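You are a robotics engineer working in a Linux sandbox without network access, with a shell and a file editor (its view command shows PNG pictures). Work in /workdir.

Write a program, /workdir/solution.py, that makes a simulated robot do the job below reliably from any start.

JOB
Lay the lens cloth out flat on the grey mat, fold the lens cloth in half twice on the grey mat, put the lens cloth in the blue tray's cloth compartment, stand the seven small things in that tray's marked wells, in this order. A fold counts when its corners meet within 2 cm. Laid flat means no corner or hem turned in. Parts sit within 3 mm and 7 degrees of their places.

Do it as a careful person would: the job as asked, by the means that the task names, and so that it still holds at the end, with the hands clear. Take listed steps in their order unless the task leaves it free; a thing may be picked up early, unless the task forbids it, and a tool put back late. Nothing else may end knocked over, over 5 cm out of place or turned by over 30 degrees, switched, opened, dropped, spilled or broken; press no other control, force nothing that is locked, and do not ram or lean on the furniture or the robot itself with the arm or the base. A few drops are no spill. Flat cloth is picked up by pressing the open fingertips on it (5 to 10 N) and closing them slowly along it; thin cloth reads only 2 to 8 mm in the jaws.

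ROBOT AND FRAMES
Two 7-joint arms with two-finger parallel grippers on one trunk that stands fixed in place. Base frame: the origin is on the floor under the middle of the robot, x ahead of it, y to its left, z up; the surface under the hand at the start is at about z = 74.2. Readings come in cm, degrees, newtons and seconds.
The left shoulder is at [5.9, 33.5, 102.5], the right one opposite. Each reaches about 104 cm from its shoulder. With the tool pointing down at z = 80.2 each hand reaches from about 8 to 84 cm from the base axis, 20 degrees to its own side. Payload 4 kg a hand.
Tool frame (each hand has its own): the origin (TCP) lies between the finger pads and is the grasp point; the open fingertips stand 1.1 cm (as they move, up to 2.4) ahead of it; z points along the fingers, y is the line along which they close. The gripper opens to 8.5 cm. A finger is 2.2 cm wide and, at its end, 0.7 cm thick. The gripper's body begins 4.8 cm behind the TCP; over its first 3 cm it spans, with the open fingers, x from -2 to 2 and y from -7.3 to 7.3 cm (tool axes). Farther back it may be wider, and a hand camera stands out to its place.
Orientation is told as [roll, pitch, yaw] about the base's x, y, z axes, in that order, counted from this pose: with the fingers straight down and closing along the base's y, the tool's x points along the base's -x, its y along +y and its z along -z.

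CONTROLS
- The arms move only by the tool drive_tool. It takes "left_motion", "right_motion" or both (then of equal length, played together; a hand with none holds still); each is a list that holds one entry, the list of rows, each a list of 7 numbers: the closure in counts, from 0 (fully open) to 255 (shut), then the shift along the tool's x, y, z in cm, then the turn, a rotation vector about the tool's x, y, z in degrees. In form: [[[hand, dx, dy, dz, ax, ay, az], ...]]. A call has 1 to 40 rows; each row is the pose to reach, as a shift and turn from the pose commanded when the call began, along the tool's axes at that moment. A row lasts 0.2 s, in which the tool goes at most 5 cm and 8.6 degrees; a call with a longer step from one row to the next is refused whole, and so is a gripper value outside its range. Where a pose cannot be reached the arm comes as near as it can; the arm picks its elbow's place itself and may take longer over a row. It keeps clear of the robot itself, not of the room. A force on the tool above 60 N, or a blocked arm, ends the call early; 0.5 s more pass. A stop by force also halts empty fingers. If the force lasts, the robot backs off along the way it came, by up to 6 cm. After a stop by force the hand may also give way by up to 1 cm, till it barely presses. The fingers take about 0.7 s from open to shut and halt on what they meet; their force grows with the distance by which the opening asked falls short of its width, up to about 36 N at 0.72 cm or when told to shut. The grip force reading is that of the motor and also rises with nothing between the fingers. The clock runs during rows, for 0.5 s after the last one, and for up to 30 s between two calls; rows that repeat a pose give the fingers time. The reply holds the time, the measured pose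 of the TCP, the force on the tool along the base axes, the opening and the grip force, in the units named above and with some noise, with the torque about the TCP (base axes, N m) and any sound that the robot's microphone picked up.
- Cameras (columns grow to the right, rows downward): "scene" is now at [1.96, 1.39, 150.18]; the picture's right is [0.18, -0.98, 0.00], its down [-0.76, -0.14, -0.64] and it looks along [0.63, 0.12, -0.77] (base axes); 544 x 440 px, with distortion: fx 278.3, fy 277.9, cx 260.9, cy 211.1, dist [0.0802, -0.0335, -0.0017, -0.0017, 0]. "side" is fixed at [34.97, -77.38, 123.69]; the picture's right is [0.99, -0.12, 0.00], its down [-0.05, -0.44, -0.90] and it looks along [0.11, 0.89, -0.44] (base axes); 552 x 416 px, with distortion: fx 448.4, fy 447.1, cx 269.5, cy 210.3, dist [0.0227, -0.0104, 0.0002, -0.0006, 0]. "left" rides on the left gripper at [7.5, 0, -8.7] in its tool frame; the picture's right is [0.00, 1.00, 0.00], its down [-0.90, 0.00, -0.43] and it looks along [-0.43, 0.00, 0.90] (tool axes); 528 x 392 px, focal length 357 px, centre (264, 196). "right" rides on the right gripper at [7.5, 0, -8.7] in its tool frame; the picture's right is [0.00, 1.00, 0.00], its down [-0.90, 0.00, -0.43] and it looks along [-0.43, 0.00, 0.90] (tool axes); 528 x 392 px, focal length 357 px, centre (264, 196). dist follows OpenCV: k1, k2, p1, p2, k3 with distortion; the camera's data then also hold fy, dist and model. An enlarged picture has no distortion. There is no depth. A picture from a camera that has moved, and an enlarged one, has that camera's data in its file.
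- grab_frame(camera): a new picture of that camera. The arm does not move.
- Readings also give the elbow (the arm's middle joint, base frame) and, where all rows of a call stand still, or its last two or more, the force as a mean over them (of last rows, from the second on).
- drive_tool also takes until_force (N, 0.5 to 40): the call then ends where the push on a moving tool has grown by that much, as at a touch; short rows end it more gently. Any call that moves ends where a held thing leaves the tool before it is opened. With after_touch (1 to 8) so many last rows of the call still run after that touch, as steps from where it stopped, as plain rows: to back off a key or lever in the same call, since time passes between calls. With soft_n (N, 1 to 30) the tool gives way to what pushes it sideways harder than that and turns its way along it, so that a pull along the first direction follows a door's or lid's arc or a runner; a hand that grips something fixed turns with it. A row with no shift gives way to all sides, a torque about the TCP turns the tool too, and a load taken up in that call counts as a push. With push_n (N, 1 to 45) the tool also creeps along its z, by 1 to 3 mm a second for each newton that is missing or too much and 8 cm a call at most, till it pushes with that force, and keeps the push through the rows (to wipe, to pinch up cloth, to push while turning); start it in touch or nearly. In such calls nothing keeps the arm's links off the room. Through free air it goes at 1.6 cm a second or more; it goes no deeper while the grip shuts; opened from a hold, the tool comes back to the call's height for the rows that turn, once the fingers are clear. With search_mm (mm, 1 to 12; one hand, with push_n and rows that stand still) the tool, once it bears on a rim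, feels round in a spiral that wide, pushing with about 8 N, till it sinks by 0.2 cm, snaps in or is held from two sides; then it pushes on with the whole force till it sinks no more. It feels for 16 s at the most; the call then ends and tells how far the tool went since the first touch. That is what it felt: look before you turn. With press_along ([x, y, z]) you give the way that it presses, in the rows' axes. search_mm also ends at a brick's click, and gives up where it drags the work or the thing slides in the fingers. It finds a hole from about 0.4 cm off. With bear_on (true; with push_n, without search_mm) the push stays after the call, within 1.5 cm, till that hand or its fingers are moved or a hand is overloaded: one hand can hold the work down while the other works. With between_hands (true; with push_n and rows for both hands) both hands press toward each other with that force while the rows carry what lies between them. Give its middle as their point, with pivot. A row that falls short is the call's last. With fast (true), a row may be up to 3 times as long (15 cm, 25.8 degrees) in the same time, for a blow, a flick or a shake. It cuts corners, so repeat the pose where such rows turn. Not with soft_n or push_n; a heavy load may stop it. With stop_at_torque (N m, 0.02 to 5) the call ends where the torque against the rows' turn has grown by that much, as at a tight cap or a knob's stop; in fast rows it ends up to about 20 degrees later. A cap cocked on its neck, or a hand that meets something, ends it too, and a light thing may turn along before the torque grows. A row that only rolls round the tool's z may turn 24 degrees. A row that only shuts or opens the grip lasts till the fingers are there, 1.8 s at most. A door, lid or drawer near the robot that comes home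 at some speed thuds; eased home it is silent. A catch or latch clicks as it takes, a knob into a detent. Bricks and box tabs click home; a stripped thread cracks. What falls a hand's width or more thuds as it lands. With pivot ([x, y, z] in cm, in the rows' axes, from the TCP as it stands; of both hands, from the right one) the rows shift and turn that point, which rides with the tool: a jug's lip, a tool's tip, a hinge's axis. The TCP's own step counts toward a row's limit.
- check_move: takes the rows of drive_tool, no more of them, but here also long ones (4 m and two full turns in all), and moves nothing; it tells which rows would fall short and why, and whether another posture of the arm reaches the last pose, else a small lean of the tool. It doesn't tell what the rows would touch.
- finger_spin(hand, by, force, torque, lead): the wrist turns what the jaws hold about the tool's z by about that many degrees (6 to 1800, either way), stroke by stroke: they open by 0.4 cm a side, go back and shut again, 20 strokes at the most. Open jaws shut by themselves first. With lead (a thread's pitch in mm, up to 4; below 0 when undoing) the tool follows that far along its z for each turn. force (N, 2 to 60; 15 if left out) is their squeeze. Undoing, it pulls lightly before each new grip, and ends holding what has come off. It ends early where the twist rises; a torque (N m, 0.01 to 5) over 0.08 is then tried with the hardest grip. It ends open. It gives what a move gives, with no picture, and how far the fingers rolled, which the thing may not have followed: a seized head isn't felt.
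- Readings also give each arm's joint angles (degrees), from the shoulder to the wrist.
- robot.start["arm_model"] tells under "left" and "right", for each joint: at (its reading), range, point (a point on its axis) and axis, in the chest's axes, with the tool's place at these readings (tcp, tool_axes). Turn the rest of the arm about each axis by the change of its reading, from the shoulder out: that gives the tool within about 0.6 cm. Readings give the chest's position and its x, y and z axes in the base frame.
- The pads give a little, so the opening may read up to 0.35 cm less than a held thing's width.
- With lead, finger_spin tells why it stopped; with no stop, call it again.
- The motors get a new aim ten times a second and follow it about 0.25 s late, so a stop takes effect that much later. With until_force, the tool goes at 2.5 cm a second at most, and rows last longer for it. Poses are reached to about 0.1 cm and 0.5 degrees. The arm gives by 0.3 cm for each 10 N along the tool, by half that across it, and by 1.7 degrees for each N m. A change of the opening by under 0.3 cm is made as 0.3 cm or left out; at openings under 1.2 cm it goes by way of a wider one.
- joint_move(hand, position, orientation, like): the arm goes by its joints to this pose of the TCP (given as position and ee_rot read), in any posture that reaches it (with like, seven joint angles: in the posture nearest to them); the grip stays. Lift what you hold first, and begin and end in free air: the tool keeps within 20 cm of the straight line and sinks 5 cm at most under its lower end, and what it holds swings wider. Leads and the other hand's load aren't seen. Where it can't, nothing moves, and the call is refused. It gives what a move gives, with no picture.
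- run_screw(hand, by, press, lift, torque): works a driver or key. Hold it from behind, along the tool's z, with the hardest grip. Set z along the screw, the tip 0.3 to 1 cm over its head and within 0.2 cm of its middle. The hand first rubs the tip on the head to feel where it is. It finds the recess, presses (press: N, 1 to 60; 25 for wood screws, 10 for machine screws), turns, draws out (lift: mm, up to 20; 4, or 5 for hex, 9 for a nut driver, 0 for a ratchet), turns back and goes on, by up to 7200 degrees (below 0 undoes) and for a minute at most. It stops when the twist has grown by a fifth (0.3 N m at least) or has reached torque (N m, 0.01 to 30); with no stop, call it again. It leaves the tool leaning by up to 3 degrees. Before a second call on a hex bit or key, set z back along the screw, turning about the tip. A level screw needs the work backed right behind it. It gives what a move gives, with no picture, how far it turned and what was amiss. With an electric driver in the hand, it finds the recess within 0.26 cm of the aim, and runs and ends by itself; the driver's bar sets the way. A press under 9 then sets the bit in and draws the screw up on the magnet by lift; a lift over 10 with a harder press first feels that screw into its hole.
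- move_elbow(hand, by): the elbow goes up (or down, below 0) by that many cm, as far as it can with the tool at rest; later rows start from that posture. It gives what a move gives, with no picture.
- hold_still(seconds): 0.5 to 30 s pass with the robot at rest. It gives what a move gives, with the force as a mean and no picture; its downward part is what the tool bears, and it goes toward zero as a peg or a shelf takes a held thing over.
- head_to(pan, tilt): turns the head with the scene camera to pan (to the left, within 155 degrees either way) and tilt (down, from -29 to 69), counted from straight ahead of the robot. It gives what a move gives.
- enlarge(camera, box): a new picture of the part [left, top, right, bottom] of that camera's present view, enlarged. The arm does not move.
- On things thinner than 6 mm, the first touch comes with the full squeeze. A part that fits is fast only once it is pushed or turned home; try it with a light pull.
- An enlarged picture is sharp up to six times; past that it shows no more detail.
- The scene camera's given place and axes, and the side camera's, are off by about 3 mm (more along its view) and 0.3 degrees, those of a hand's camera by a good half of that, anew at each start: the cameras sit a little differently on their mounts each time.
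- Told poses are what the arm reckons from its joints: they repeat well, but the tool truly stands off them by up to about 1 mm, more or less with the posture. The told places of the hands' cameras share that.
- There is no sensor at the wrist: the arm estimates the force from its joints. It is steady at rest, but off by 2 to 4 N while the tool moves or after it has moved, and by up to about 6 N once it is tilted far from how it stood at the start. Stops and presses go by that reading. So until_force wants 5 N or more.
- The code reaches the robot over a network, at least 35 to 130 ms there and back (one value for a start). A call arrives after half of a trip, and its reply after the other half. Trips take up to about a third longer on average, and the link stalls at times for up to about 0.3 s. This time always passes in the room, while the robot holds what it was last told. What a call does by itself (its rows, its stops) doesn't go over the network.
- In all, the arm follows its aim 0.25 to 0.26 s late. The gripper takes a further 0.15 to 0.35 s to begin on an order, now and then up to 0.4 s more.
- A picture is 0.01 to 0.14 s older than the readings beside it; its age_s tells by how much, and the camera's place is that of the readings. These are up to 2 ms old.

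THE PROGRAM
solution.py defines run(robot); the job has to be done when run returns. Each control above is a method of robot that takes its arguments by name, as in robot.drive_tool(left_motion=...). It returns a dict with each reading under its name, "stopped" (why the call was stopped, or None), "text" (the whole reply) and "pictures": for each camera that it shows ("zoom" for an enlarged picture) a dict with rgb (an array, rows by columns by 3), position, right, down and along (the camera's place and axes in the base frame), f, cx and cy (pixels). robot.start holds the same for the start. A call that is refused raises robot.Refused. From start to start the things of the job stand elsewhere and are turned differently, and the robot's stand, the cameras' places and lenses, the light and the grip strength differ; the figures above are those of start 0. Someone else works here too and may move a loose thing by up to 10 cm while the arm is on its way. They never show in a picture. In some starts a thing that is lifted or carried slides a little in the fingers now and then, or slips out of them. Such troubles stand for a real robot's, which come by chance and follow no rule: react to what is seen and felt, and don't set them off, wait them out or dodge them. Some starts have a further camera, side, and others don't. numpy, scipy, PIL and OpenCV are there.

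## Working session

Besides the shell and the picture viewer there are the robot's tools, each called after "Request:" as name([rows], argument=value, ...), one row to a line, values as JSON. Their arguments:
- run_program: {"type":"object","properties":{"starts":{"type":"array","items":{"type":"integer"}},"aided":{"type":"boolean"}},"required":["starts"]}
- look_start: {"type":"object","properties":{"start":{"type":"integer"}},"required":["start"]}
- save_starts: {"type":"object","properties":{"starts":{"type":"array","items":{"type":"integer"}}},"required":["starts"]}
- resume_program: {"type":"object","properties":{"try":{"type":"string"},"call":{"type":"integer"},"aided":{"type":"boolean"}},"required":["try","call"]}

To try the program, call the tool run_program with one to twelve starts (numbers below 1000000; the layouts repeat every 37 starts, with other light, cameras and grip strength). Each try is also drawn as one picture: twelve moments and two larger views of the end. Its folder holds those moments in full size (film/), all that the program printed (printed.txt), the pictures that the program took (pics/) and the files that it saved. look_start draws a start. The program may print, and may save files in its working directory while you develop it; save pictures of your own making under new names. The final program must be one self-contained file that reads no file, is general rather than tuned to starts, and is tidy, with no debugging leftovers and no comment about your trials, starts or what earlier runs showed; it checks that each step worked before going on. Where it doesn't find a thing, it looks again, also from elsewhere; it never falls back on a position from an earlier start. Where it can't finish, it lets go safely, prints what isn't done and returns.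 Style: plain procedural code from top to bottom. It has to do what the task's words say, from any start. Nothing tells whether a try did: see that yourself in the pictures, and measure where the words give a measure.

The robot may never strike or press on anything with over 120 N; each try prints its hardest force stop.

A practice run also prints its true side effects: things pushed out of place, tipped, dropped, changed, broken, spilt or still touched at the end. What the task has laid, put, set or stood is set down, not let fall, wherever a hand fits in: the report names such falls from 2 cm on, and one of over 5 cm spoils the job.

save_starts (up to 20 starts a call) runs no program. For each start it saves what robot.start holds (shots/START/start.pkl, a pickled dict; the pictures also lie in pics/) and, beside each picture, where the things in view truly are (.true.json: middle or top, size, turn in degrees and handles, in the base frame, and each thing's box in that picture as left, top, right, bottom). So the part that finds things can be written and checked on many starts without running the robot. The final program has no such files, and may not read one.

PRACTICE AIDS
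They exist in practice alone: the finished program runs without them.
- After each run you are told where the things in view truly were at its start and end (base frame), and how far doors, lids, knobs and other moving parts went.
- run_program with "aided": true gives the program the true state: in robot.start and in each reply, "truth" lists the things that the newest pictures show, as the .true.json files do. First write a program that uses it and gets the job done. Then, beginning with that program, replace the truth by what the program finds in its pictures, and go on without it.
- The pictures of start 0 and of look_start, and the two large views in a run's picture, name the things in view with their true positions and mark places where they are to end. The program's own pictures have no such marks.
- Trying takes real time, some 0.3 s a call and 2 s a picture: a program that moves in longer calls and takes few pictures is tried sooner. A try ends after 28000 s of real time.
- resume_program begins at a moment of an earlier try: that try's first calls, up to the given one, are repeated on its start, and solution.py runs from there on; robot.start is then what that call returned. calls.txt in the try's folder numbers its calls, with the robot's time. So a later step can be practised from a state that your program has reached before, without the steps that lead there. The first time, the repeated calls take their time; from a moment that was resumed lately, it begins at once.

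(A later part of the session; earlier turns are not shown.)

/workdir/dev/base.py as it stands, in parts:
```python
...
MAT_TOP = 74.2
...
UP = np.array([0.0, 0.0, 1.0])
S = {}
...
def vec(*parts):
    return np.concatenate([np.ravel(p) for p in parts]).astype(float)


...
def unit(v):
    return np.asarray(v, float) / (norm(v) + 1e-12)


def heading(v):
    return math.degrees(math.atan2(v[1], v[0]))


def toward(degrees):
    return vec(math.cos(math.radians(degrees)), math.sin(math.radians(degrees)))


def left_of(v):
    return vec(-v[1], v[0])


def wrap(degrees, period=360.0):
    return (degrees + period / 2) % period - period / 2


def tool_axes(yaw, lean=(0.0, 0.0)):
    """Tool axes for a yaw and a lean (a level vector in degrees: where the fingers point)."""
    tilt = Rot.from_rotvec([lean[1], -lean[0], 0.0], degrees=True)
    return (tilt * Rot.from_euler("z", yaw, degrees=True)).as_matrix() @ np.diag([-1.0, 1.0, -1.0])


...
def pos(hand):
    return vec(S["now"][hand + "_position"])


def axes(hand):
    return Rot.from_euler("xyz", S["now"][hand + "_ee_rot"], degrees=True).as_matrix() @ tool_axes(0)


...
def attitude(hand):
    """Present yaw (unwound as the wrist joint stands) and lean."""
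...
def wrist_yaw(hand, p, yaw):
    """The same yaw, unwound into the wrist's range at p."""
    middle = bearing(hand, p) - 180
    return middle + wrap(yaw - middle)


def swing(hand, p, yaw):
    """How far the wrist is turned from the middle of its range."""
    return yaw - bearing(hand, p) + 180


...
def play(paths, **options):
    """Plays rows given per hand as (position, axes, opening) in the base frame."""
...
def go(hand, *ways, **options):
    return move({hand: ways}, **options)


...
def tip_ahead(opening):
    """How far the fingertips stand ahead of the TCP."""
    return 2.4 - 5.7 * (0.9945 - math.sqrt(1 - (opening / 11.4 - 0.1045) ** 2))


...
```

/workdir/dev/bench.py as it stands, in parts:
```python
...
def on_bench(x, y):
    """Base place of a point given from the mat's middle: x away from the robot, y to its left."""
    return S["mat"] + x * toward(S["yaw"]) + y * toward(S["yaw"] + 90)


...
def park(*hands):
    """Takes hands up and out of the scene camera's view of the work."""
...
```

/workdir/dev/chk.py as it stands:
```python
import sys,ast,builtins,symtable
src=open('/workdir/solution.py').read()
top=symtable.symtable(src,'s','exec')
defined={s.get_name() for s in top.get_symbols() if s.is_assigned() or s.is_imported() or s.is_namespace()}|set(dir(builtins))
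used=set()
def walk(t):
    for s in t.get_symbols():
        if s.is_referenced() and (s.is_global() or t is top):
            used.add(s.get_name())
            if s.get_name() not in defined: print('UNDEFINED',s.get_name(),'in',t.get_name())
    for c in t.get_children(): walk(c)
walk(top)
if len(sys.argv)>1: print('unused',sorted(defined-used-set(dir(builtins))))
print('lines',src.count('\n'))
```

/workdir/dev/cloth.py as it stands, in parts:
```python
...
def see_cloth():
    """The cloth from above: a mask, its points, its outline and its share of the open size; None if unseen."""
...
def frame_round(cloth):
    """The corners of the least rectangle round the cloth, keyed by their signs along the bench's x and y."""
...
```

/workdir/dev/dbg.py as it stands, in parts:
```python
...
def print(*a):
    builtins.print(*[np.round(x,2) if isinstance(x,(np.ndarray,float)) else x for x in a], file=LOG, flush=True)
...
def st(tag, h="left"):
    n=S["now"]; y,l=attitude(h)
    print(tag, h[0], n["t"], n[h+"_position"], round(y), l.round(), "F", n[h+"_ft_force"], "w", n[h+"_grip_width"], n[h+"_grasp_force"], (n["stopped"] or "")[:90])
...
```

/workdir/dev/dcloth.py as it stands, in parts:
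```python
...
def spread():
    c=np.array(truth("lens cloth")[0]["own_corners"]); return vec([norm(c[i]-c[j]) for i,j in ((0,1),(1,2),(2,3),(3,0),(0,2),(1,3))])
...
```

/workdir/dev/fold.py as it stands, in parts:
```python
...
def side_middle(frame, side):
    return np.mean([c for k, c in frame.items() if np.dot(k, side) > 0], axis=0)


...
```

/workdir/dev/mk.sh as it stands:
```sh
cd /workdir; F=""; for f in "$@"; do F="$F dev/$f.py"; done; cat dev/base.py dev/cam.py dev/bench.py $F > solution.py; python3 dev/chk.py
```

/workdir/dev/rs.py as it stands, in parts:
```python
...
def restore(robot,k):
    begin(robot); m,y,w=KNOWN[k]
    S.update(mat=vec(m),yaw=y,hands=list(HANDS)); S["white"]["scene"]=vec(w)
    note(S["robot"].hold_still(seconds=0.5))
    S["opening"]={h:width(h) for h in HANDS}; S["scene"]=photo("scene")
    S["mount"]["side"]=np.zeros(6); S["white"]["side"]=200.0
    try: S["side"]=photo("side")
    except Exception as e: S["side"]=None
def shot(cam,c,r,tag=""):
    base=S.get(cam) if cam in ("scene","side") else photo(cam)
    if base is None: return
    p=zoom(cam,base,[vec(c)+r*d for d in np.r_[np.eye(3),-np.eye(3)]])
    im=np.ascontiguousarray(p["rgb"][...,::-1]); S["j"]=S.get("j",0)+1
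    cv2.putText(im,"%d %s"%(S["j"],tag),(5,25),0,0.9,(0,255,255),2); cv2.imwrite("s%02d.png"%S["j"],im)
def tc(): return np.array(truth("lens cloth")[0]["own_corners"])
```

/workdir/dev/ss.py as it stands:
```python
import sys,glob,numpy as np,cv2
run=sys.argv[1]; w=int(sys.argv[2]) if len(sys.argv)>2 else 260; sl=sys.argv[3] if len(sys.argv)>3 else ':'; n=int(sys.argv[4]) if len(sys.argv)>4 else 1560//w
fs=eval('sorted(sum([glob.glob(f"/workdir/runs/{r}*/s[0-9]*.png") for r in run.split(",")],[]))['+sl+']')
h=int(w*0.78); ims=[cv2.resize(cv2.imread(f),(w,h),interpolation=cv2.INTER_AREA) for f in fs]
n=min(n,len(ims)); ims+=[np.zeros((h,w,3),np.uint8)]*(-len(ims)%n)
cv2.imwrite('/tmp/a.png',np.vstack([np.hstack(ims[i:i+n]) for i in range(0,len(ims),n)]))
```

```bash
cd /workdir; cut -c1-170 runs/034_start3/log.txt; python3 dev/ss.py 034 310 : 4
```

```text
#6 t=286 rt=7 see 1 share 0.25 size [15.84 16.08] gaps [1.52 1.58 2.11 0.76] 0.26 [[0.4, 2.5], [0.4, 1.5], [0.5, 1.6], [-0.3, 3.0]]
touch r 291.3 [44.42, -16.88, 76.62] -184 [-0.  5.] F [-0.1, -0.4, -0.1] w 4.44 0.1 stopped in row 5 (right hand): the force on the tool changed by as much as was asked; 
half r 293.3 [44.48, -15.88, 76.76] -184 [-0.  5.] F [-0.4, -2.0, -0.2] w 2.31 0.1 
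[[51.8, -2.9, 74.3], [51.9, -4.0, 74.3], [51.9, -3.9, 76.1], [51.1, -2.4, 75.2]]
shut r 295.9 [44.61, -15.11, 76.96] -184 [-0.  5.] F [-1.0, -2.2, 3.9] w 0.33 9.7 
[[51.9, -2.9, 74.3], [51.9, -4.0, 74.3], [51.9, -3.9, 76.1], [51.2, -2.4, 75.2]]
[[49.4, -12.9, 74.3], [47.4, -13.1, 74.3], [51.1, -10.9, 77.2], [48.5, -11.8, 74.3]] [2.01 5.19 4.   1.42 3.91 1.7 ]
hang r 299.3 [44.64, -13.1, 90.79] -184 [-0.  5.] F [-0.4, 0.6, 0.0] w 0.29 9.3 
[[49.7, -27.6, 75.6], [48.6, -27.6, 75.3], [51.8, -30.3, 75.9], [48.7, -27.6, 76.3]] [1.14 4.23 4.13 1.22 3.43 1.  ]
[[49.5, -27.8, 75.5], [48.4, -27.9, 75.3], [51.5, -30.6, 76.2], [48.4, -27.9, 76.2]] [1.12 4.21 4.11 1.31 3.51 0.9 ]
```

View /tmp/a.png

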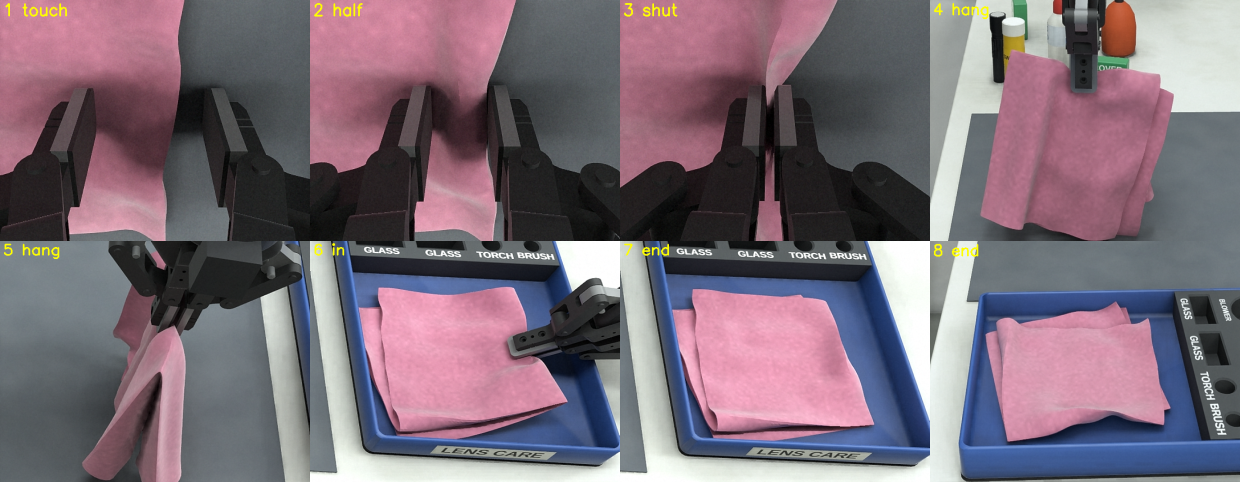

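```bash
cd /workdir; cat > dev/e26.py <<'E'
def tips(h,tag): shot(h,pos(h)+1.0*axes(h)[:,2],4.5,tag)
def run(robot):
    restore(robot,3); c=see_cloth()
    h="right"; fr=frame_round(c); edge=side_middle(fr,(0,-1)); inward=unit(side_middle(fr,(0,1))-edge)
    edge=edge+1.0*toward(S["yaw"])
    near=c["outline"][abs((c["outline"]-edge)@left_of(inward))<1.2]; edge=edge+((near-edge)@inward).min()*inward
    op=5.6; out=0.7; tilt=9; a=math.radians(tilt)
    yaw=min((wrist_yaw(h,vec(edge,77),heading(inward)+s) for s in (90,-90)),key=lambda y:abs(swing(h,vec(edge,77),y)))
    R=tool_axes(yaw,tilt*inward); y=vec(inward*math.cos(a),math.sin(a))
    def tcp(s,z,g): return vec(edge+s*inward,MAT_TOP+z)+g/2*y-tip_ahead(g)*R[:,2]
    go(h,dict(p=tcp(-out,14,op),yaw=yaw,lean=tilt*inward,opening=op),dict(p=tcp(-out,1.0,op)))
    go(h,dict(p=pos(h)-2*UP,step=0.4),until_force=5); st("touch",h); tips(h,"touch"); z0=pos(h)[2]-tcp(-out,0,op)[2]; print("z0",z0)
    def row(g): s=op-g; return (tcp(s-out,z0+max(s-2.5,0)*0.25,g),R,g)
    play({h:[row(g) for g in np.linspace(op,2.6,8)[1:]]+[row(2.6)]}); st("half",h); tips(h,"half"); print(tc().tolist())
    play({h:[row(g) for g in np.linspace(2.6,1.2,4)[1:]]+[row(1.0)[:2]+(0,)]*5}); st("shut",h); tips(h,"shut"); print(tc().tolist())
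    T=on_bench(-6.7,-32); w=-toward(S["yaw"]+90); y=attitude(h)[0]; y-=wrap(y-S["yaw"],180)
    T=T+1.0*toward(S["yaw"])
    go(h,dict(p=vec(pos(h)[:2]+1*w,81),lean=-20*w,step=1.5),dict(p=vec(T-15*w,83.5),yaw=y,lean=-30*w,step=1.5),dict(p=vec(T-7*w,83.5),step=1.5)); shot("side",pos(h)-4*UP,11,"over"); shot("scene",pos(h)-4*UP,11,"over"); print(tc().tolist(),spread()); st("over",h)
    go(h,*[dict(p=vec(T+s*w,z),step=1.5) for s,z in ((0,81),(5.5,78.8))])
    shot("scene",vec(T,76),13,"in"); print(tc().tolist(),spread())
    go(h,dict(opening=2.5),rest=3); go(h,dict(p=pos(h)-4*axes(h)[:,2],step=1.5),dict(p=pos(h)+10*UP)); park(h)
    shot("scene",vec(T,76),13,"end"); shot("side",vec(T,76),13,"end"); print(tc().tolist(),spread())
E
sh dev/mk.sh cloth fold dbg dcloth tobs rs e26
```

```text
lines 941
```

Request:
resume_program(try="032_start3", call=125, aided=true)

```text
start 3: the program ran to its end; ended at 310 s after 26 calls; force stops 0; side effects: none; picture: runs/035_start3/film.png
truly, at the start (base frame, cm): lens cloth middle [67.0, 28.2, 75.9], its own corners [[61.4, 36.9, 74.1], [68.5, 30.5, 74.1], [72.9, 15.4, 74.1], [63.7, 25.0, 76.2]], 20% lying open; grey mat top [51.5, -5.5, 74.2], turned -90.0 degrees; blue tray's cloth compartment top [44.8, -37.5, 74.4], turned -90.0 degrees; air blower middle [49.9, 32.1, 79.2], turned -85.0 degrees; lens fluid bottle middle [42.6, 27.9, 78.6], turned -23.0 degrees; swab tube middle [37.2, 18.6, 78.5], turned -102.0 degrees; pen torch middle [35.2, 23.0, 78.1], turned -118.0 degrees; lens brush middle [44.2, 23.0, 78.4], turned -74.0 degrees; cover glass box middle [48.1, 17.1, 76.5], turned -14.0 degrees; cover glass box middle [37.0, 38.6, 76.5], turned 97.0 degrees
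truly, at the end (base frame, cm): lens cloth middle [44.9, -37.1, 74.9], its own corners [[51.5, -29.5, 74.6], [51.6, -29.4, 74.5], [52.0, -32.4, 76.4], [50.6, -29.3, 75.5]], 26% lying open; grey mat top [51.5, -5.5, 74.2], turned -90.0 degrees; blue tray's cloth compartment top [44.8, -37.5, 74.4], turned -90.0 degrees; air blower middle [49.9, 32.1, 79.2], turned -85.0 degrees; lens fluid bottle middle [42.6, 27.9, 78.6], turned -23.0 degrees; swab tube middle [37.2, 18.6, 78.5], turned -102.0 degrees; pen torch middle [35.2, 23.0, 78.1], turned -118.0 degrees; lens brush middle [44.2, 23.0, 78.4], turned -74.0 degrees; cover glass box middle [48.1, 17.1, 76.5], turned -14.0 degrees; cover glass box middle [37.0, 38.6, 76.5], turned 97.0 degrees; lens care tray middle [50.0, -37.5, 75.7], turned -90.0 degrees
```

```bash
cd /workdir; cut -c1-170 runs/035_start3/log.txt; python3 dev/ss.py 035 310 : 4
```

```text
#6 t=286 rt=7 see 1 share 0.25 size [15.86 16.1 ] gaps [1.54 1.6  2.12 0.76] 0.26 [[0.4, 2.5], [0.4, 1.5], [0.5, 1.6], [-0.3, 3.0]]
touch r 291.4 [45.43, -16.51, 76.64] -184 [0. 9.] F [-0.3, 0.1, 0.1] w 5.63 0.0 stopped in row 4 (right hand): the force on the tool changed by as much as was asked; the 
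z0 0.04
half r 293.9 [45.77, -15.22, 76.93] -184 [0. 9.] F [0.1, -1.4, -0.3] w 2.49 0.0 
[[51.8, -2.9, 74.3], [51.9, -4.0, 74.3], [51.9, -3.8, 76.1], [51.1, -2.4, 75.2]]
shut r 296.3 [45.8, -14.36, 77.41] -184 [1. 9.] F [-3.3, -1.8, 3.7] w 0.44 5.2 
[[51.8, -2.8, 74.3], [51.9, -4.0, 74.3], [51.9, -4.0, 75.9], [51.1, -2.2, 75.1]]
[[51.5, -19.2, 74.4], [51.5, -19.6, 74.3], [51.7, -21.3, 75.8], [50.8, -19.1, 74.9]] [0.41 2.28 2.54 0.87 2.53 1.05]
over r 300.1 [45.79, -30.44, 83.29] -180 [-0. 30.] F [0.4, 2.5, 0.7] w 0.24 22.4 
[[51.5, -29.5, 74.6], [51.6, -29.4, 74.5], [52.0, -32.4, 76.3], [50.6, -29.3, 75.5]] [0.17 3.52 3.49 1.29 3.4  1.42]
[[51.5, -29.5, 74.6], [51.6, -29.4, 74.5], [52.0, -32.4, 76.4], [50.6, -29.3, 75.5]] [0.17 3.57 3.52 1.29 3.45 1.42]
```

View /tmp/a.png

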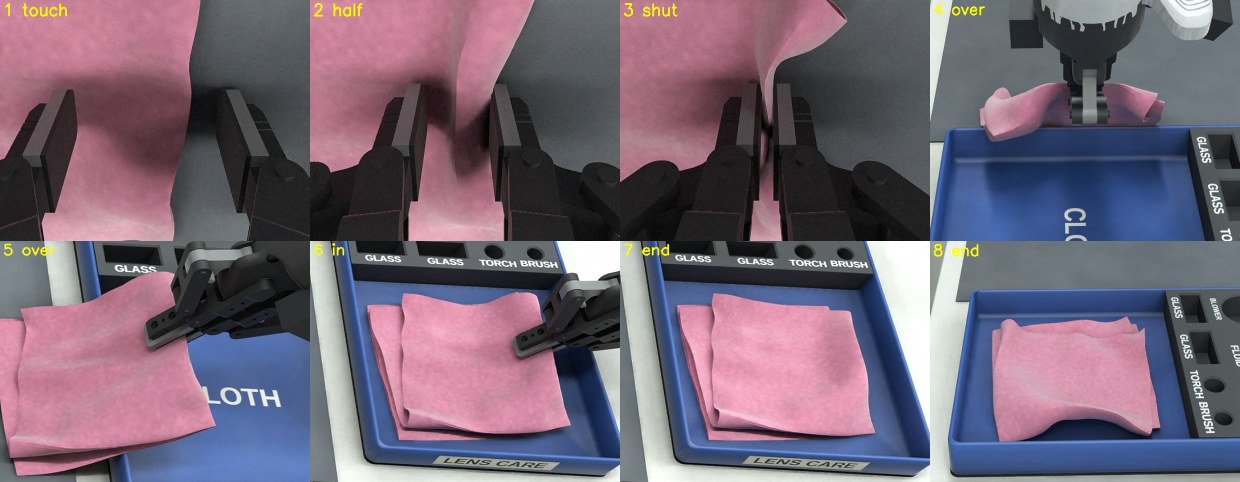

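```bash
cd /workdir; ls; ls dev; wc -l dev/*.py; cat dev/base.py
```

```text
dev
pics
runs
shots
solution.py
start0
summ.py
base.py
bench.py
cam.py
chk.py
cloth.py
dbg.py
dcloth.py
e1.py
e10.py
e11.py
e12.py
e13.py
e14.py
e15.py
e16.py
e17.py
e18.py
e19.py
e2.py
e20.py
e21.py
e22.py
e23.py
e24.py
e25.py
e26.py
e3.py
e4.py
e5.py
e6.py
e7.py
e8.py
e9.py
ecommon.py
fold.py
lib.py
log.sh
mk.sh
replay.py
rs.py
s1.py
s2.py
s3.py
sheet.py
ss.py
tobs.py
truths.py
vs.py
  238 dev/base.py
  156 dev/bench.py
   85 dev/cam.py
   14 dev/chk.py
  297 dev/cloth.py
   39 dev/dbg.py
   34 dev/dcloth.py
   21 dev/e1.py
   19 dev/e10.py
   27 dev/e11.py
   27 dev/e12.py
   21 dev/e13.py
   23 dev/e14.py
   15 dev/e15.py
   27 dev/e16.py
   20 dev/e17.py
   19 dev/e18.py
   17 dev/e19.py
   28 dev/e2.py
   13 dev/e20.py
   24 dev/e21.py
   26 dev/e22.py
   39 dev/e23.py
   21 dev/e24.py
   20 dev/e25.py
   22 dev/e26.py
   49 dev/e3.py
   84 dev/e4.py
   25 dev/e5.py
   41 dev/e6.py
   39 dev/e7.py
   42 dev/e8.py
   32 dev/e9.py
   24 dev/ecommon.py
   45 dev/fold.py
    4 dev/lib.py
   11 dev/replay.py
   17 dev/rs.py
   21 dev/s1.py
   11 dev/s2.py
    9 dev/s3.py
   20 dev/sheet.py
    6 dev/ss.py
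    8 dev/tobs.py
    9 dev/truths.py
   11 dev/vs.py
 1800 total
import math
import re

import cv2
import numpy as np
from scipy import ndimage, optimize
from scipy.spatial.transform import Rotation as Rot

HANDS = ("left", "right")
CAMERAS = ("left", "right", "scene")
OTHER = {"left": "right", "right": "left"}
SIDE = {"left": 1, "right": -1}
SHOULDER = {"left": np.array([6.0, 33.0, 102.5]), "right": np.array([6.0, -33.0, 102.5])}
UPPER_ARM, FOREARM, WRIST_TO_TCP = 42.08, 31.43, 30.95
ARM_SPAN = (25.0, 71.0)
WRIST_SWING = 160.0
FULL_OPENING = 8.53
TABLE_TOP = 74.0
MAT_TOP = 74.2
MAT_HALF = 19.0
WHITE_OVER_MAT = np.array([2.22, 2.14, 1.99])
CLOTH_SIDE = 30.0
CELL = 0.2
PINCH_OPENING = 5.5
UP = np.array([0.0, 0.0, 1.0])
S = {}


# ---------------------------------------------------------------- geometry

def vec(*parts):
    return np.concatenate([np.ravel(p) for p in parts]).astype(float)


def norm(v):
    return float(np.linalg.norm(v))


def unit(v):
    return np.asarray(v, float) / (norm(v) + 1e-12)


def heading(v):
    return math.degrees(math.atan2(v[1], v[0]))


def toward(degrees):
    return vec(math.cos(math.radians(degrees)), math.sin(math.radians(degrees)))


def left_of(v):
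    return vec(-v[1], v[0])


def wrap(degrees, period=360.0):
    return (degrees + period / 2) % period - period / 2


def tool_axes(yaw, lean=(0.0, 0.0)):
    """Tool axes for a yaw and a lean (a level vector in degrees: where the fingers point)."""
    tilt = Rot.from_rotvec([lean[1], -lean[0], 0.0], degrees=True)
    return (tilt * Rot.from_euler("z", yaw, degrees=True)).as_matrix() @ np.diag([-1.0, 1.0, -1.0])


def angle_between(a, b):
    return math.degrees(math.acos(np.clip((np.trace(a.T @ b) - 1) / 2, -1, 1)))


# ---------------------------------------------------------------- arms

def note(reply):
    S["now"] = reply
    return reply


def pos(hand):
    return vec(S["now"][hand + "_position"])


def axes(hand):
    return Rot.from_euler("xyz", S["now"][hand + "_ee_rot"], degrees=True).as_matrix() @ tool_axes(0)


def width(hand):
    return S["now"][hand + "_grip_width"]


def bearing(hand, p):
    return heading(p[:2] - SHOULDER[hand][:2])


def attitude(hand):
    """Present yaw (unwound as the wrist joint stands) and lean."""
    R = axes(hand)
    lean = unit(R[:2, 2]) * math.degrees(math.acos(np.clip(-R[2, 2], -1, 1)))
    yaw = heading(-(tool_axes(0) @ tool_axes(0, lean).T @ R)[:, 0])
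    wrist = S["now"][hand + "_joint angles"][6]
    expected = bearing(hand, pos(hand)) - 180 + (wrist if hand == "right" else -wrist)
    return expected + wrap(yaw - expected), lean


def wrist_yaw(hand, p, yaw):
    """The same yaw, unwound into the wrist's range at p."""
    middle = bearing(hand, p) - 180
    return middle + wrap(yaw - middle)


def swing(hand, p, yaw):
    """How far the wrist is turned from the middle of its range."""
    return yaw - bearing(hand, p) + 180


def wrist_place(p, lean):
    a = math.radians(norm(lean))
    return p - WRIST_TO_TCP * vec(math.sin(a) * unit(lean), -math.cos(a))


def arm_points(hand, p, lean):
    """Points along the forearm and the hand, with the elbow up."""
    wrist = wrist_place(p, lean_to_reach(hand, p, lean))
    out, span = unit(wrist - SHOULDER[hand]), norm(wrist - SHOULDER[hand])
    along = (UPPER_ARM ** 2 - FOREARM ** 2 + span ** 2) / (2 * span)
    elbow = SHOULDER[hand] + along * out + math.sqrt(max(UPPER_ARM ** 2 - along ** 2, 0)) * unit(UP - out[2] * out)
    return np.r_[np.linspace(elbow, wrist, 8), np.linspace(wrist, 0.75 * p + 0.25 * wrist, 8)]


def arms_apart(plans):
    """The least distance between the two arms' middle lines at their planned places on the bench."""
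    a, b = (arm_points(h, vec(plans[h]["xy"], 76.5), plans[h]["lean"]) for h in HANDS)
    return np.linalg.norm(a[:, None] - b, axis=-1).min()


def overreach(hand, p, lean):
    """By how much the wrist would be too far from the shoulder (above 0) or too near it (below 0)."""
    span = norm(wrist_place(p, lean) - SHOULDER[hand])
    return span - np.clip(span, *ARM_SPAN)


def lean_to_reach(hand, p, lean=(0.0, 0.0)):
    """The lean, with as much more of it to or from the shoulder as the arm needs to get to p."""
    lean = vec(lean)
    sign = np.sign(overreach(hand, p, lean))
    if not sign:
        return lean
    out, least, most = sign * toward(bearing(hand, p)), 0.0, max(80 - norm(lean), 1.0)
    for _ in range(11):
        more = (least + most) / 2
        least, most = (more, most) if sign * overreach(hand, p, lean + more * out) > 0 else (least, more)
    return lean + most * out


def counts(opening):
    return float(np.clip(255 * (1 - opening / FULL_OPENING), 0, 255))


def play(paths, **options):
    """Plays rows given per hand as (position, axes, opening) in the base frame."""
    first, total = 0, len(next(iter(paths.values())))
    while first < total:
        gap = max(max(norm(path[first][0] - pos(h)) / 4.7, angle_between(path[first][1], axes(h)) / 8.2)
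                  for h, path in paths.items())
        lead = min(int(gap), 20)
        motions = {}
        for hand, path in paths.items():
            p0, R0 = pos(hand), axes(hand)
            rows = [vec(counts(g), R0.T @ (p - p0), Rot.from_matrix(R0.T @ R).as_rotvec(degrees=True))
                    for p, R, g in path[first:first + 40 - lead]]
            rows = [vec(rows[0][0], rows[0][1:] * (k + 1) / (lead + 1)) for k in range(lead)] + rows
            motions[hand + "_motion"] = [[row.tolist() for row in rows]]
            S["opening"][hand] = FULL_OPENING * (1 - rows[-1][0] / 255)
        stopped = note(S["robot"].drive_tool(**motions, **options))["stopped"] or ""
        if stopped and "left the tool" not in stopped:
            return stopped
        row = re.search(r"row (\d+)", stopped)
        first += max(int(row.group(1)) - lead, 1) if row else 40 - lead
    return None


def move(routes, step=4.5, turn=7.8, rest=0, **options):
    """Moves hands together through waypoints: dicts with any of p, yaw, lean, opening, step."""
    at = {h: dict(zip(("yaw", "lean"), attitude(h)), p=pos(h), opening=S["opening"][h]) for h in routes}
    paths = {h: [] for h in routes}

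    def between(h, a, b, t):
        p = a["p"] + t * (b["p"] - a["p"])
        lean = lean_to_reach(h, p, a["lean"] + t * (b["lean"] - a["lean"]))
        return p, tool_axes(a["yaw"] + t * (b["yaw"] - a["yaw"]), lean), b["opening"]

    for ways in zip(*routes.values()):
        to = {h: {**at[h], "step": step, **way} for h, way in zip(routes, ways)}
        ts = np.linspace(0, 1, 41)
        effort = np.zeros(40)
        for h in routes:
            to[h]["p"], to[h]["lean"] = vec(to[h]["p"]), vec(to[h]["lean"])
            poses = [between(h, at[h], to[h], t) for t in ts]
            effort = np.maximum(effort, [max(norm(b[0] - a[0]) / to[h]["step"], angle_between(a[1], b[1]) / turn, 1e-6)
                                         for a, b in zip(poses, poses[1:])])
        done = vec(0, np.cumsum(effort))
        for t in np.interp(np.linspace(0, done[-1], math.ceil(done[-1]) + 1)[1:], done, ts):
            for h in routes:
                paths[h].append(between(h, at[h], to[h], t))
        at = to
    return play({h: path + [path[-1]] * rest for h, path in paths.items()}, **options)


def go(hand, *ways, **options):
    return move({hand: ways}, **options)


def begin(robot):
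    S.update(robot=robot, now=robot.start, opening={h: FULL_OPENING for h in HANDS},
             mount={camera: np.zeros(6) for camera in CAMERAS}, white={camera: 200.0 for camera in CAMERAS})


def settle_posture(hand, p, yaw):
    """Goes by the joints to an upright, elbow-up posture."""
    side = 1 if hand == "right" else -1
    b = bearing(hand, p)
    like = [side * b, 20, 0, 85, 0, 75, side * wrap(yaw - b + 180)]
    note(S["robot"].joint_move(hand=hand, position=p.tolist(), orientation=[0, 0, wrap(yaw)], like=like))


def tip_ahead(opening):
    """How far the fingertips stand ahead of the TCP."""
    return 2.4 - 5.7 * (0.9945 - math.sqrt(1 - (opening / 11.4 - 0.1045) ** 2))


def gripper_gap(p, R, opening, balls):
    """The least gap between the gripper at a pose and balls given as rows of x, y, z, radius."""
    if not len(balls):
        return 99.0
    half = opening / 2
    boxes = np.array([[-1.1, 1.1, half + 0.8, -2.0, 2.4], [-1.9, 1.9, min(half + 3.2, 7.3), -4.8, -1.5],
                      [-2.0, 2.0, 7.3, -7.8, -4.8], [-4.5, 4.5, 4.5, -35.0, -7.8], [0.0, 9.2, 2.5, -11.0, -7.0]])
    x, y, z = ((balls[:, :3] - p) @ R).T[:, :, None]
    outside = np.maximum([np.maximum(boxes[:, 0] - x, x - boxes[:, 1]), abs(y) - boxes[:, 2],
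                          np.maximum(boxes[:, 3] - z, z - boxes[:, 4])], 0)
    return float((np.linalg.norm(outside, axis=0) - balls[:, 3:]).min())
```

```bash
cd /workdir; cat dev/cam.py dev/bench.py
```

```text
# ---------------------------------------------------------------- cameras

def lens(pic):
    K = np.array([[pic["f"], 0, pic["cx"]], [0, pic.get("fy", pic["f"]), pic["cy"]], [0, 0, 1.0]])
    return K, np.asarray(pic.get("dist", np.zeros(5)), float)


def frame_of(pic):
    return np.array([pic["right"], pic["down"], pic["along"]], float)


def project(pic, points):
    """Pixel places (column, row) of points in the base frame."""
    q = (np.asarray(points, float) - pic["position"]) @ frame_of(pic).T
    depth = np.maximum(q[..., 2], 1e-3)
    x, y = q[..., 0] / depth, q[..., 1] / depth
    K, (k1, k2, p1, p2, k3) = lens(pic)
    r2 = np.minimum(x * x + y * y, 2.0)
    radial = 1 + r2 * (k1 + r2 * (k2 + r2 * k3))
    x, y = x * radial + 2 * p1 * x * y + p2 * (r2 + 2 * x * x), y * radial + p1 * (r2 + 2 * y * y) + 2 * p2 * x * y
    return np.stack([K[0, 0] * x + K[0, 2] - 0.5, K[1, 1] * y + K[1, 2] - 0.5], -1)


def rays(pic, pixels):
    pixels = np.asarray(pixels, float)
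    flat = cv2.undistortPoints(pixels.reshape(-1, 1, 2) + 0.5, *lens(pic)).reshape(-1, 2)
    d = np.c_[flat, np.ones(len(flat))] @ frame_of(pic)
    return (d / np.linalg.norm(d, axis=1, keepdims=True)).reshape(pixels.shape[:-1] + (3,))


def on_level(pic, pixels, z):
    """Where the pixels' rays meet the height z."""
    d = rays(pic, pixels)
    return (pic["position"] + d * (z - pic["position"][2]) / np.minimum(d[..., 2:], -1e-3))[..., :2]


def level_grid(centre, half, z, cell):
    """Points of a level square, laid out as seen from above with x up and y to the left."""
    steps = np.arange(half, -half - cell / 2, -cell)
    x, y = np.meshgrid(centre[0] + steps, centre[1] + steps, indexing="ij")
    return np.stack([x, y, np.full_like(x, z)], -1)


def sample(pic, image, points, outside=0):
    uv = project(pic, points).astype(np.float32)
    return cv2.remap(image, uv[..., 0], uv[..., 1], cv2.INTER_LINEAR, borderValue=outside)


def remounted(pic, mount):
    """The picture with its camera shifted (cm) and turned (degrees) along the camera's own axes."""
    frame = frame_of(pic)
    right, down, along = Rot.from_rotvec(mount[3:], degrees=True).as_matrix().T @ frame
    return {**pic, "position": pic["position"] + mount[:3] @ frame, "right": right, "down": down, "along": along}


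def corrected(pic, camera):
    """The picture with its camera's true place and with "tone": its colours as shares of the table's white."""
    return {**remounted(pic, S["mount"][camera]), "tone": (pic["rgb"] / S["white"][camera]).astype(np.float32)}


def photo(camera):
    return corrected(S["robot"].grab_frame(camera=camera)["pictures"][camera], camera)


def zoom(camera, pic, points):
    """An enlarged picture that holds the given points; pic is the camera's present whole view."""
    size = vec(pic["rgb"].shape[1::-1])
    uv = project(pic, np.reshape(points, (-1, 3)))
    half = min(max(np.ptp(uv, axis=0) / size), 1.0) * size / 2
    middle = np.clip((uv.min(0) + uv.max(0)) / 2, half, size - half)
    reply = S["robot"].enlarge(camera=camera, box=vec(middle - half, middle + half).tolist())
    return corrected(reply["pictures"]["zoom"], camera)


def pinkness(pic):
    r, g, b = np.moveaxis(cv2.GaussianBlur(pic["tone"], (0, 0), 0.8), -1, 0)
    return np.minimum((r - g) / 0.34, (b - g) / 0.11) / (r + 0.05)


def largest(mask):
    """The largest connected part of a mask, without its specks."""
    labels, count = ndimage.label(ndimage.binary_opening(mask, np.ones((2, 2))))
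    return labels == 1 + np.argmax(np.bincount(labels.ravel(), minlength=2)[1:])


# ---------------------------------------------------------------- the bench

def on_bench(x, y):
    """Base place of a point given from the mat's middle: x away from the robot, y to its left."""
    return S["mat"] + x * toward(S["yaw"]) + y * toward(S["yaw"] + 90)


def from_bench(p):
    d = np.asarray(p)[..., :2] - S["mat"]
    return np.stack([d @ toward(S["yaw"]), d @ toward(S["yaw"] + 90)], -1)


def rough_mat(pic):
    """Middle and turn of the dark square within a light border, or None."""
    grid = level_grid((50, -15), 80, MAT_TOP, 0.5)
    rgb = sample(pic, pic["rgb"], grid).astype(np.float32)
    white = np.percentile(rgb.min(-1), 95)
    light = (rgb.min(-1) > 0.65 * white).astype(np.float32)
    grey = ((rgb.max(-1) < 0.6 * white) & (rgb.min(-1) > 0.6 * rgb.max(-1))).astype(np.float32)
    offsets = level_grid((0, 0), 31, 0, 0.5)[..., :2]
    best = (0.0, None, None)
    for yaw in range(-45, 45, 3):
        out = np.maximum(abs(offsets @ toward(yaw)), abs(offsets @ toward(yaw + 90))) - MAT_HALF
        inside, border = (out < -0.5).astype(np.float32), ((out > 0.5) & (out < 2.5)).astype(np.float32)
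        score = cv2.filter2D(grey, -1, inside / inside.sum()) * cv2.filter2D(light, -1, border / border.sum())
        if score.max() > best[0]:
            best = (score.max(), grid[np.unravel_index(score.argmax(), score.shape)][:2], yaw)
    return best[1:] if best[0] > 0.4 else None


def mat_edges(pic, middle, yaw, span):
    """Points on the mat's edges in a picture, with each one's side (0 to 3)."""
    light = pic["rgb"].astype(np.float32).min(-1)
    across = np.linspace(-span, span, 61)
    points, sides = [], []
    for side in range(4):
        out = toward(yaw + 90 * side)
        for along in np.arange(-18, 18.1, 0.5):
            line = middle + along * left_of(out) + (MAT_HALF + across[:, None]) * out
            profile = sample(pic, light, np.c_[line, np.full(61, MAT_TOP)][None], np.nan)[0]
            dark, bright = profile[:6].mean(), profile[-6:].mean()
            if bright > 1.8 * dark and np.ptp(profile) < 1.25 * (bright - dark):
                share = np.clip((profile - dark) / (bright - dark), 0, 1).mean()
                points.append(middle + along * left_of(out) + (MAT_HALF + span * (1 - 2 * share)) * out)
                sides.append(side)
    return np.reshape(points, (-1, 2)), np.array(sides)


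def edge_misses(points, sides, middle, yaw):
    turn = np.radians(yaw + 90 * sides)
    return ((points - middle) * np.c_[np.cos(turn), np.sin(turn)]).sum(1) - MAT_HALF


def fit_mat(pic, middle, yaw):
    for span in (2.0, 1.0):
        points, sides = mat_edges(pic, middle, yaw, span)
        if len(points) < 80:
            return None
        fit = optimize.least_squares(lambda v: edge_misses(points, sides, v[:2], v[2]), vec(middle, yaw),
                                     loss="soft_l1", f_scale=0.1).x
        middle, yaw = fit[:2], fit[2]
    return middle, yaw


def within_reach(hand, xy, nearest, farthest):
    d = xy - SHOULDER[hand][:2]
    return SHOULDER[hand][:2] + unit(d) * np.clip(norm(d), nearest, farthest)


def parking(hand):
    return vec(within_reach(hand, on_bench(0, 48 * SIDE[hand]), 36, 56), 108)


def park(*hands):
    """Takes hands up and out of the scene camera's view of the work."""
    routes = {}
    for h in hands or S["hands"]:
        p = parking(h)
        routes[h] = [dict(p=vec(pos(h)[:2], max(pos(h)[2], 96))),
                     dict(p=p, yaw=bearing(h, p) - 180 + 60 * SIDE[h], lean=(0, 0))]
    if move(routes):
        for h in 2 * list(routes):
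            go(h, dict(p=vec(within_reach(h, pos(h)[:2], 30, norm(pos(h) - SHOULDER[h]) - 12), pos(h)[2] + 4)))
            go(h, routes[h][1])


def turn_head(xy):
    d = vec(xy) - photo("scene")["position"][:2]
    note(S["robot"].head_to(pan=heading(d), tilt=min(math.degrees(math.atan2(76, norm(d))), 68)))
    S["scene"] = photo("scene")


def hand_view(hand, target, height, yaw):
    """A picture of the target from the hand's camera, that high above it."""
    p = vec(target[:2] + (7.5 - 0.27 * height) * toward(yaw), target[2] + height - 8.7)
    go(hand, dict(p=p, yaw=wrist_yaw(hand, p, yaw), lean=(0, 0), opening=FULL_OPENING), rest=2)
    return photo(hand)


def find_bench():
    """Finds the mat, clears the view and corrects all cameras on the mat's edges."""
    for aim in (None, (50, 0), (40, -40), (40, 40)):
        if aim:
            turn_head(aim)
        found = rough_mat(photo("scene"))
        if found:
            break
    else:
        return False
    S["mat"], turn = found
    S["yaw"] = heading(S["mat"]) + wrap(turn - heading(S["mat"]), 90)
    S["hands"] = [h for h in HANDS if norm(S["mat"] - SHOULDER[h][:2]) < 88]
    for h in S["hands"]:
        settle_posture(h, parking(h), bearing(h, parking(h)) - 180 + 60 * SIDE[h])
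    turn_head(on_bench(0, 8))
    found = rough_mat(S["scene"])
    found = found and fit_mat(S["scene"], *found)
    if not found:
        return False
    S["mat"], S["yaw"] = found[0], S["yaw"] + wrap(found[1] - S["yaw"], 90)
    views = [("scene", zoom("scene", S["scene"], level_grid(S["mat"], 23, MAT_TOP, 23)))]
    for h in S["hands"]:
        corner = min((on_bench(x, 15 * SIDE[h]) for x in (-15, 15)),
                     key=lambda c: abs(norm(c - SHOULDER[h][:2]) - 46))
        go(h, dict(p=vec(corner, 102)))
        for height, turn in zip((36, 30, 36, 30) if h == "left" else (36, 20, 20, 20, 20), (-90, 0, 90, 130, -130)):
            views.append((h, hand_view(h, vec(corner, MAT_TOP), height, bearing(h, corner) - 180 + turn)))
        park(h)
    calibrate(views)
    S["scene"] = photo("scene")
    return True


def calibrate(views):
    for camera, pic in views[::-1]:
        tones = sample(pic, pic["rgb"].astype(np.float32), level_grid(S["mat"], 17, MAT_TOP, 0.5), (np.nan,) * 3)
        S["white"][camera] = np.nanmedian(tones, axis=(0, 1)) * WHITE_OVER_MAT
    spread = np.tile([0.2, 0.2, 0.3, 0.2, 0.2, 0.2], 3)
    for span in (2.0, 0.8):
        seen = []
        for camera, pic in views:
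            fixed = remounted(pic, S["mount"][camera])
            points, sides = mat_edges(fixed, S["mat"], S["yaw"], span)
            if len(points):
                seen.append((CAMERAS.index(camera), pic, project(fixed, np.c_[points, [MAT_TOP] * len(points)]), sides))

        def misses(v):
            mounts = v[3:].reshape(3, 6)
            return vec(*[edge_misses(on_level(remounted(pic, mounts[k]), uv, MAT_TOP), sides, v[:2], v[2])
                         for k, pic, uv, sides in seen], 0.08 * v[3:] / spread)

        fit = optimize.least_squares(misses, vec(S["mat"], S["yaw"], *S["mount"].values()), loss="cauchy",
                                     f_scale=0.08 * span).x
        S.update(mat=fit[:2], yaw=fit[2], mount=dict(zip(CAMERAS, fit[3:].reshape(3, 6))))
```

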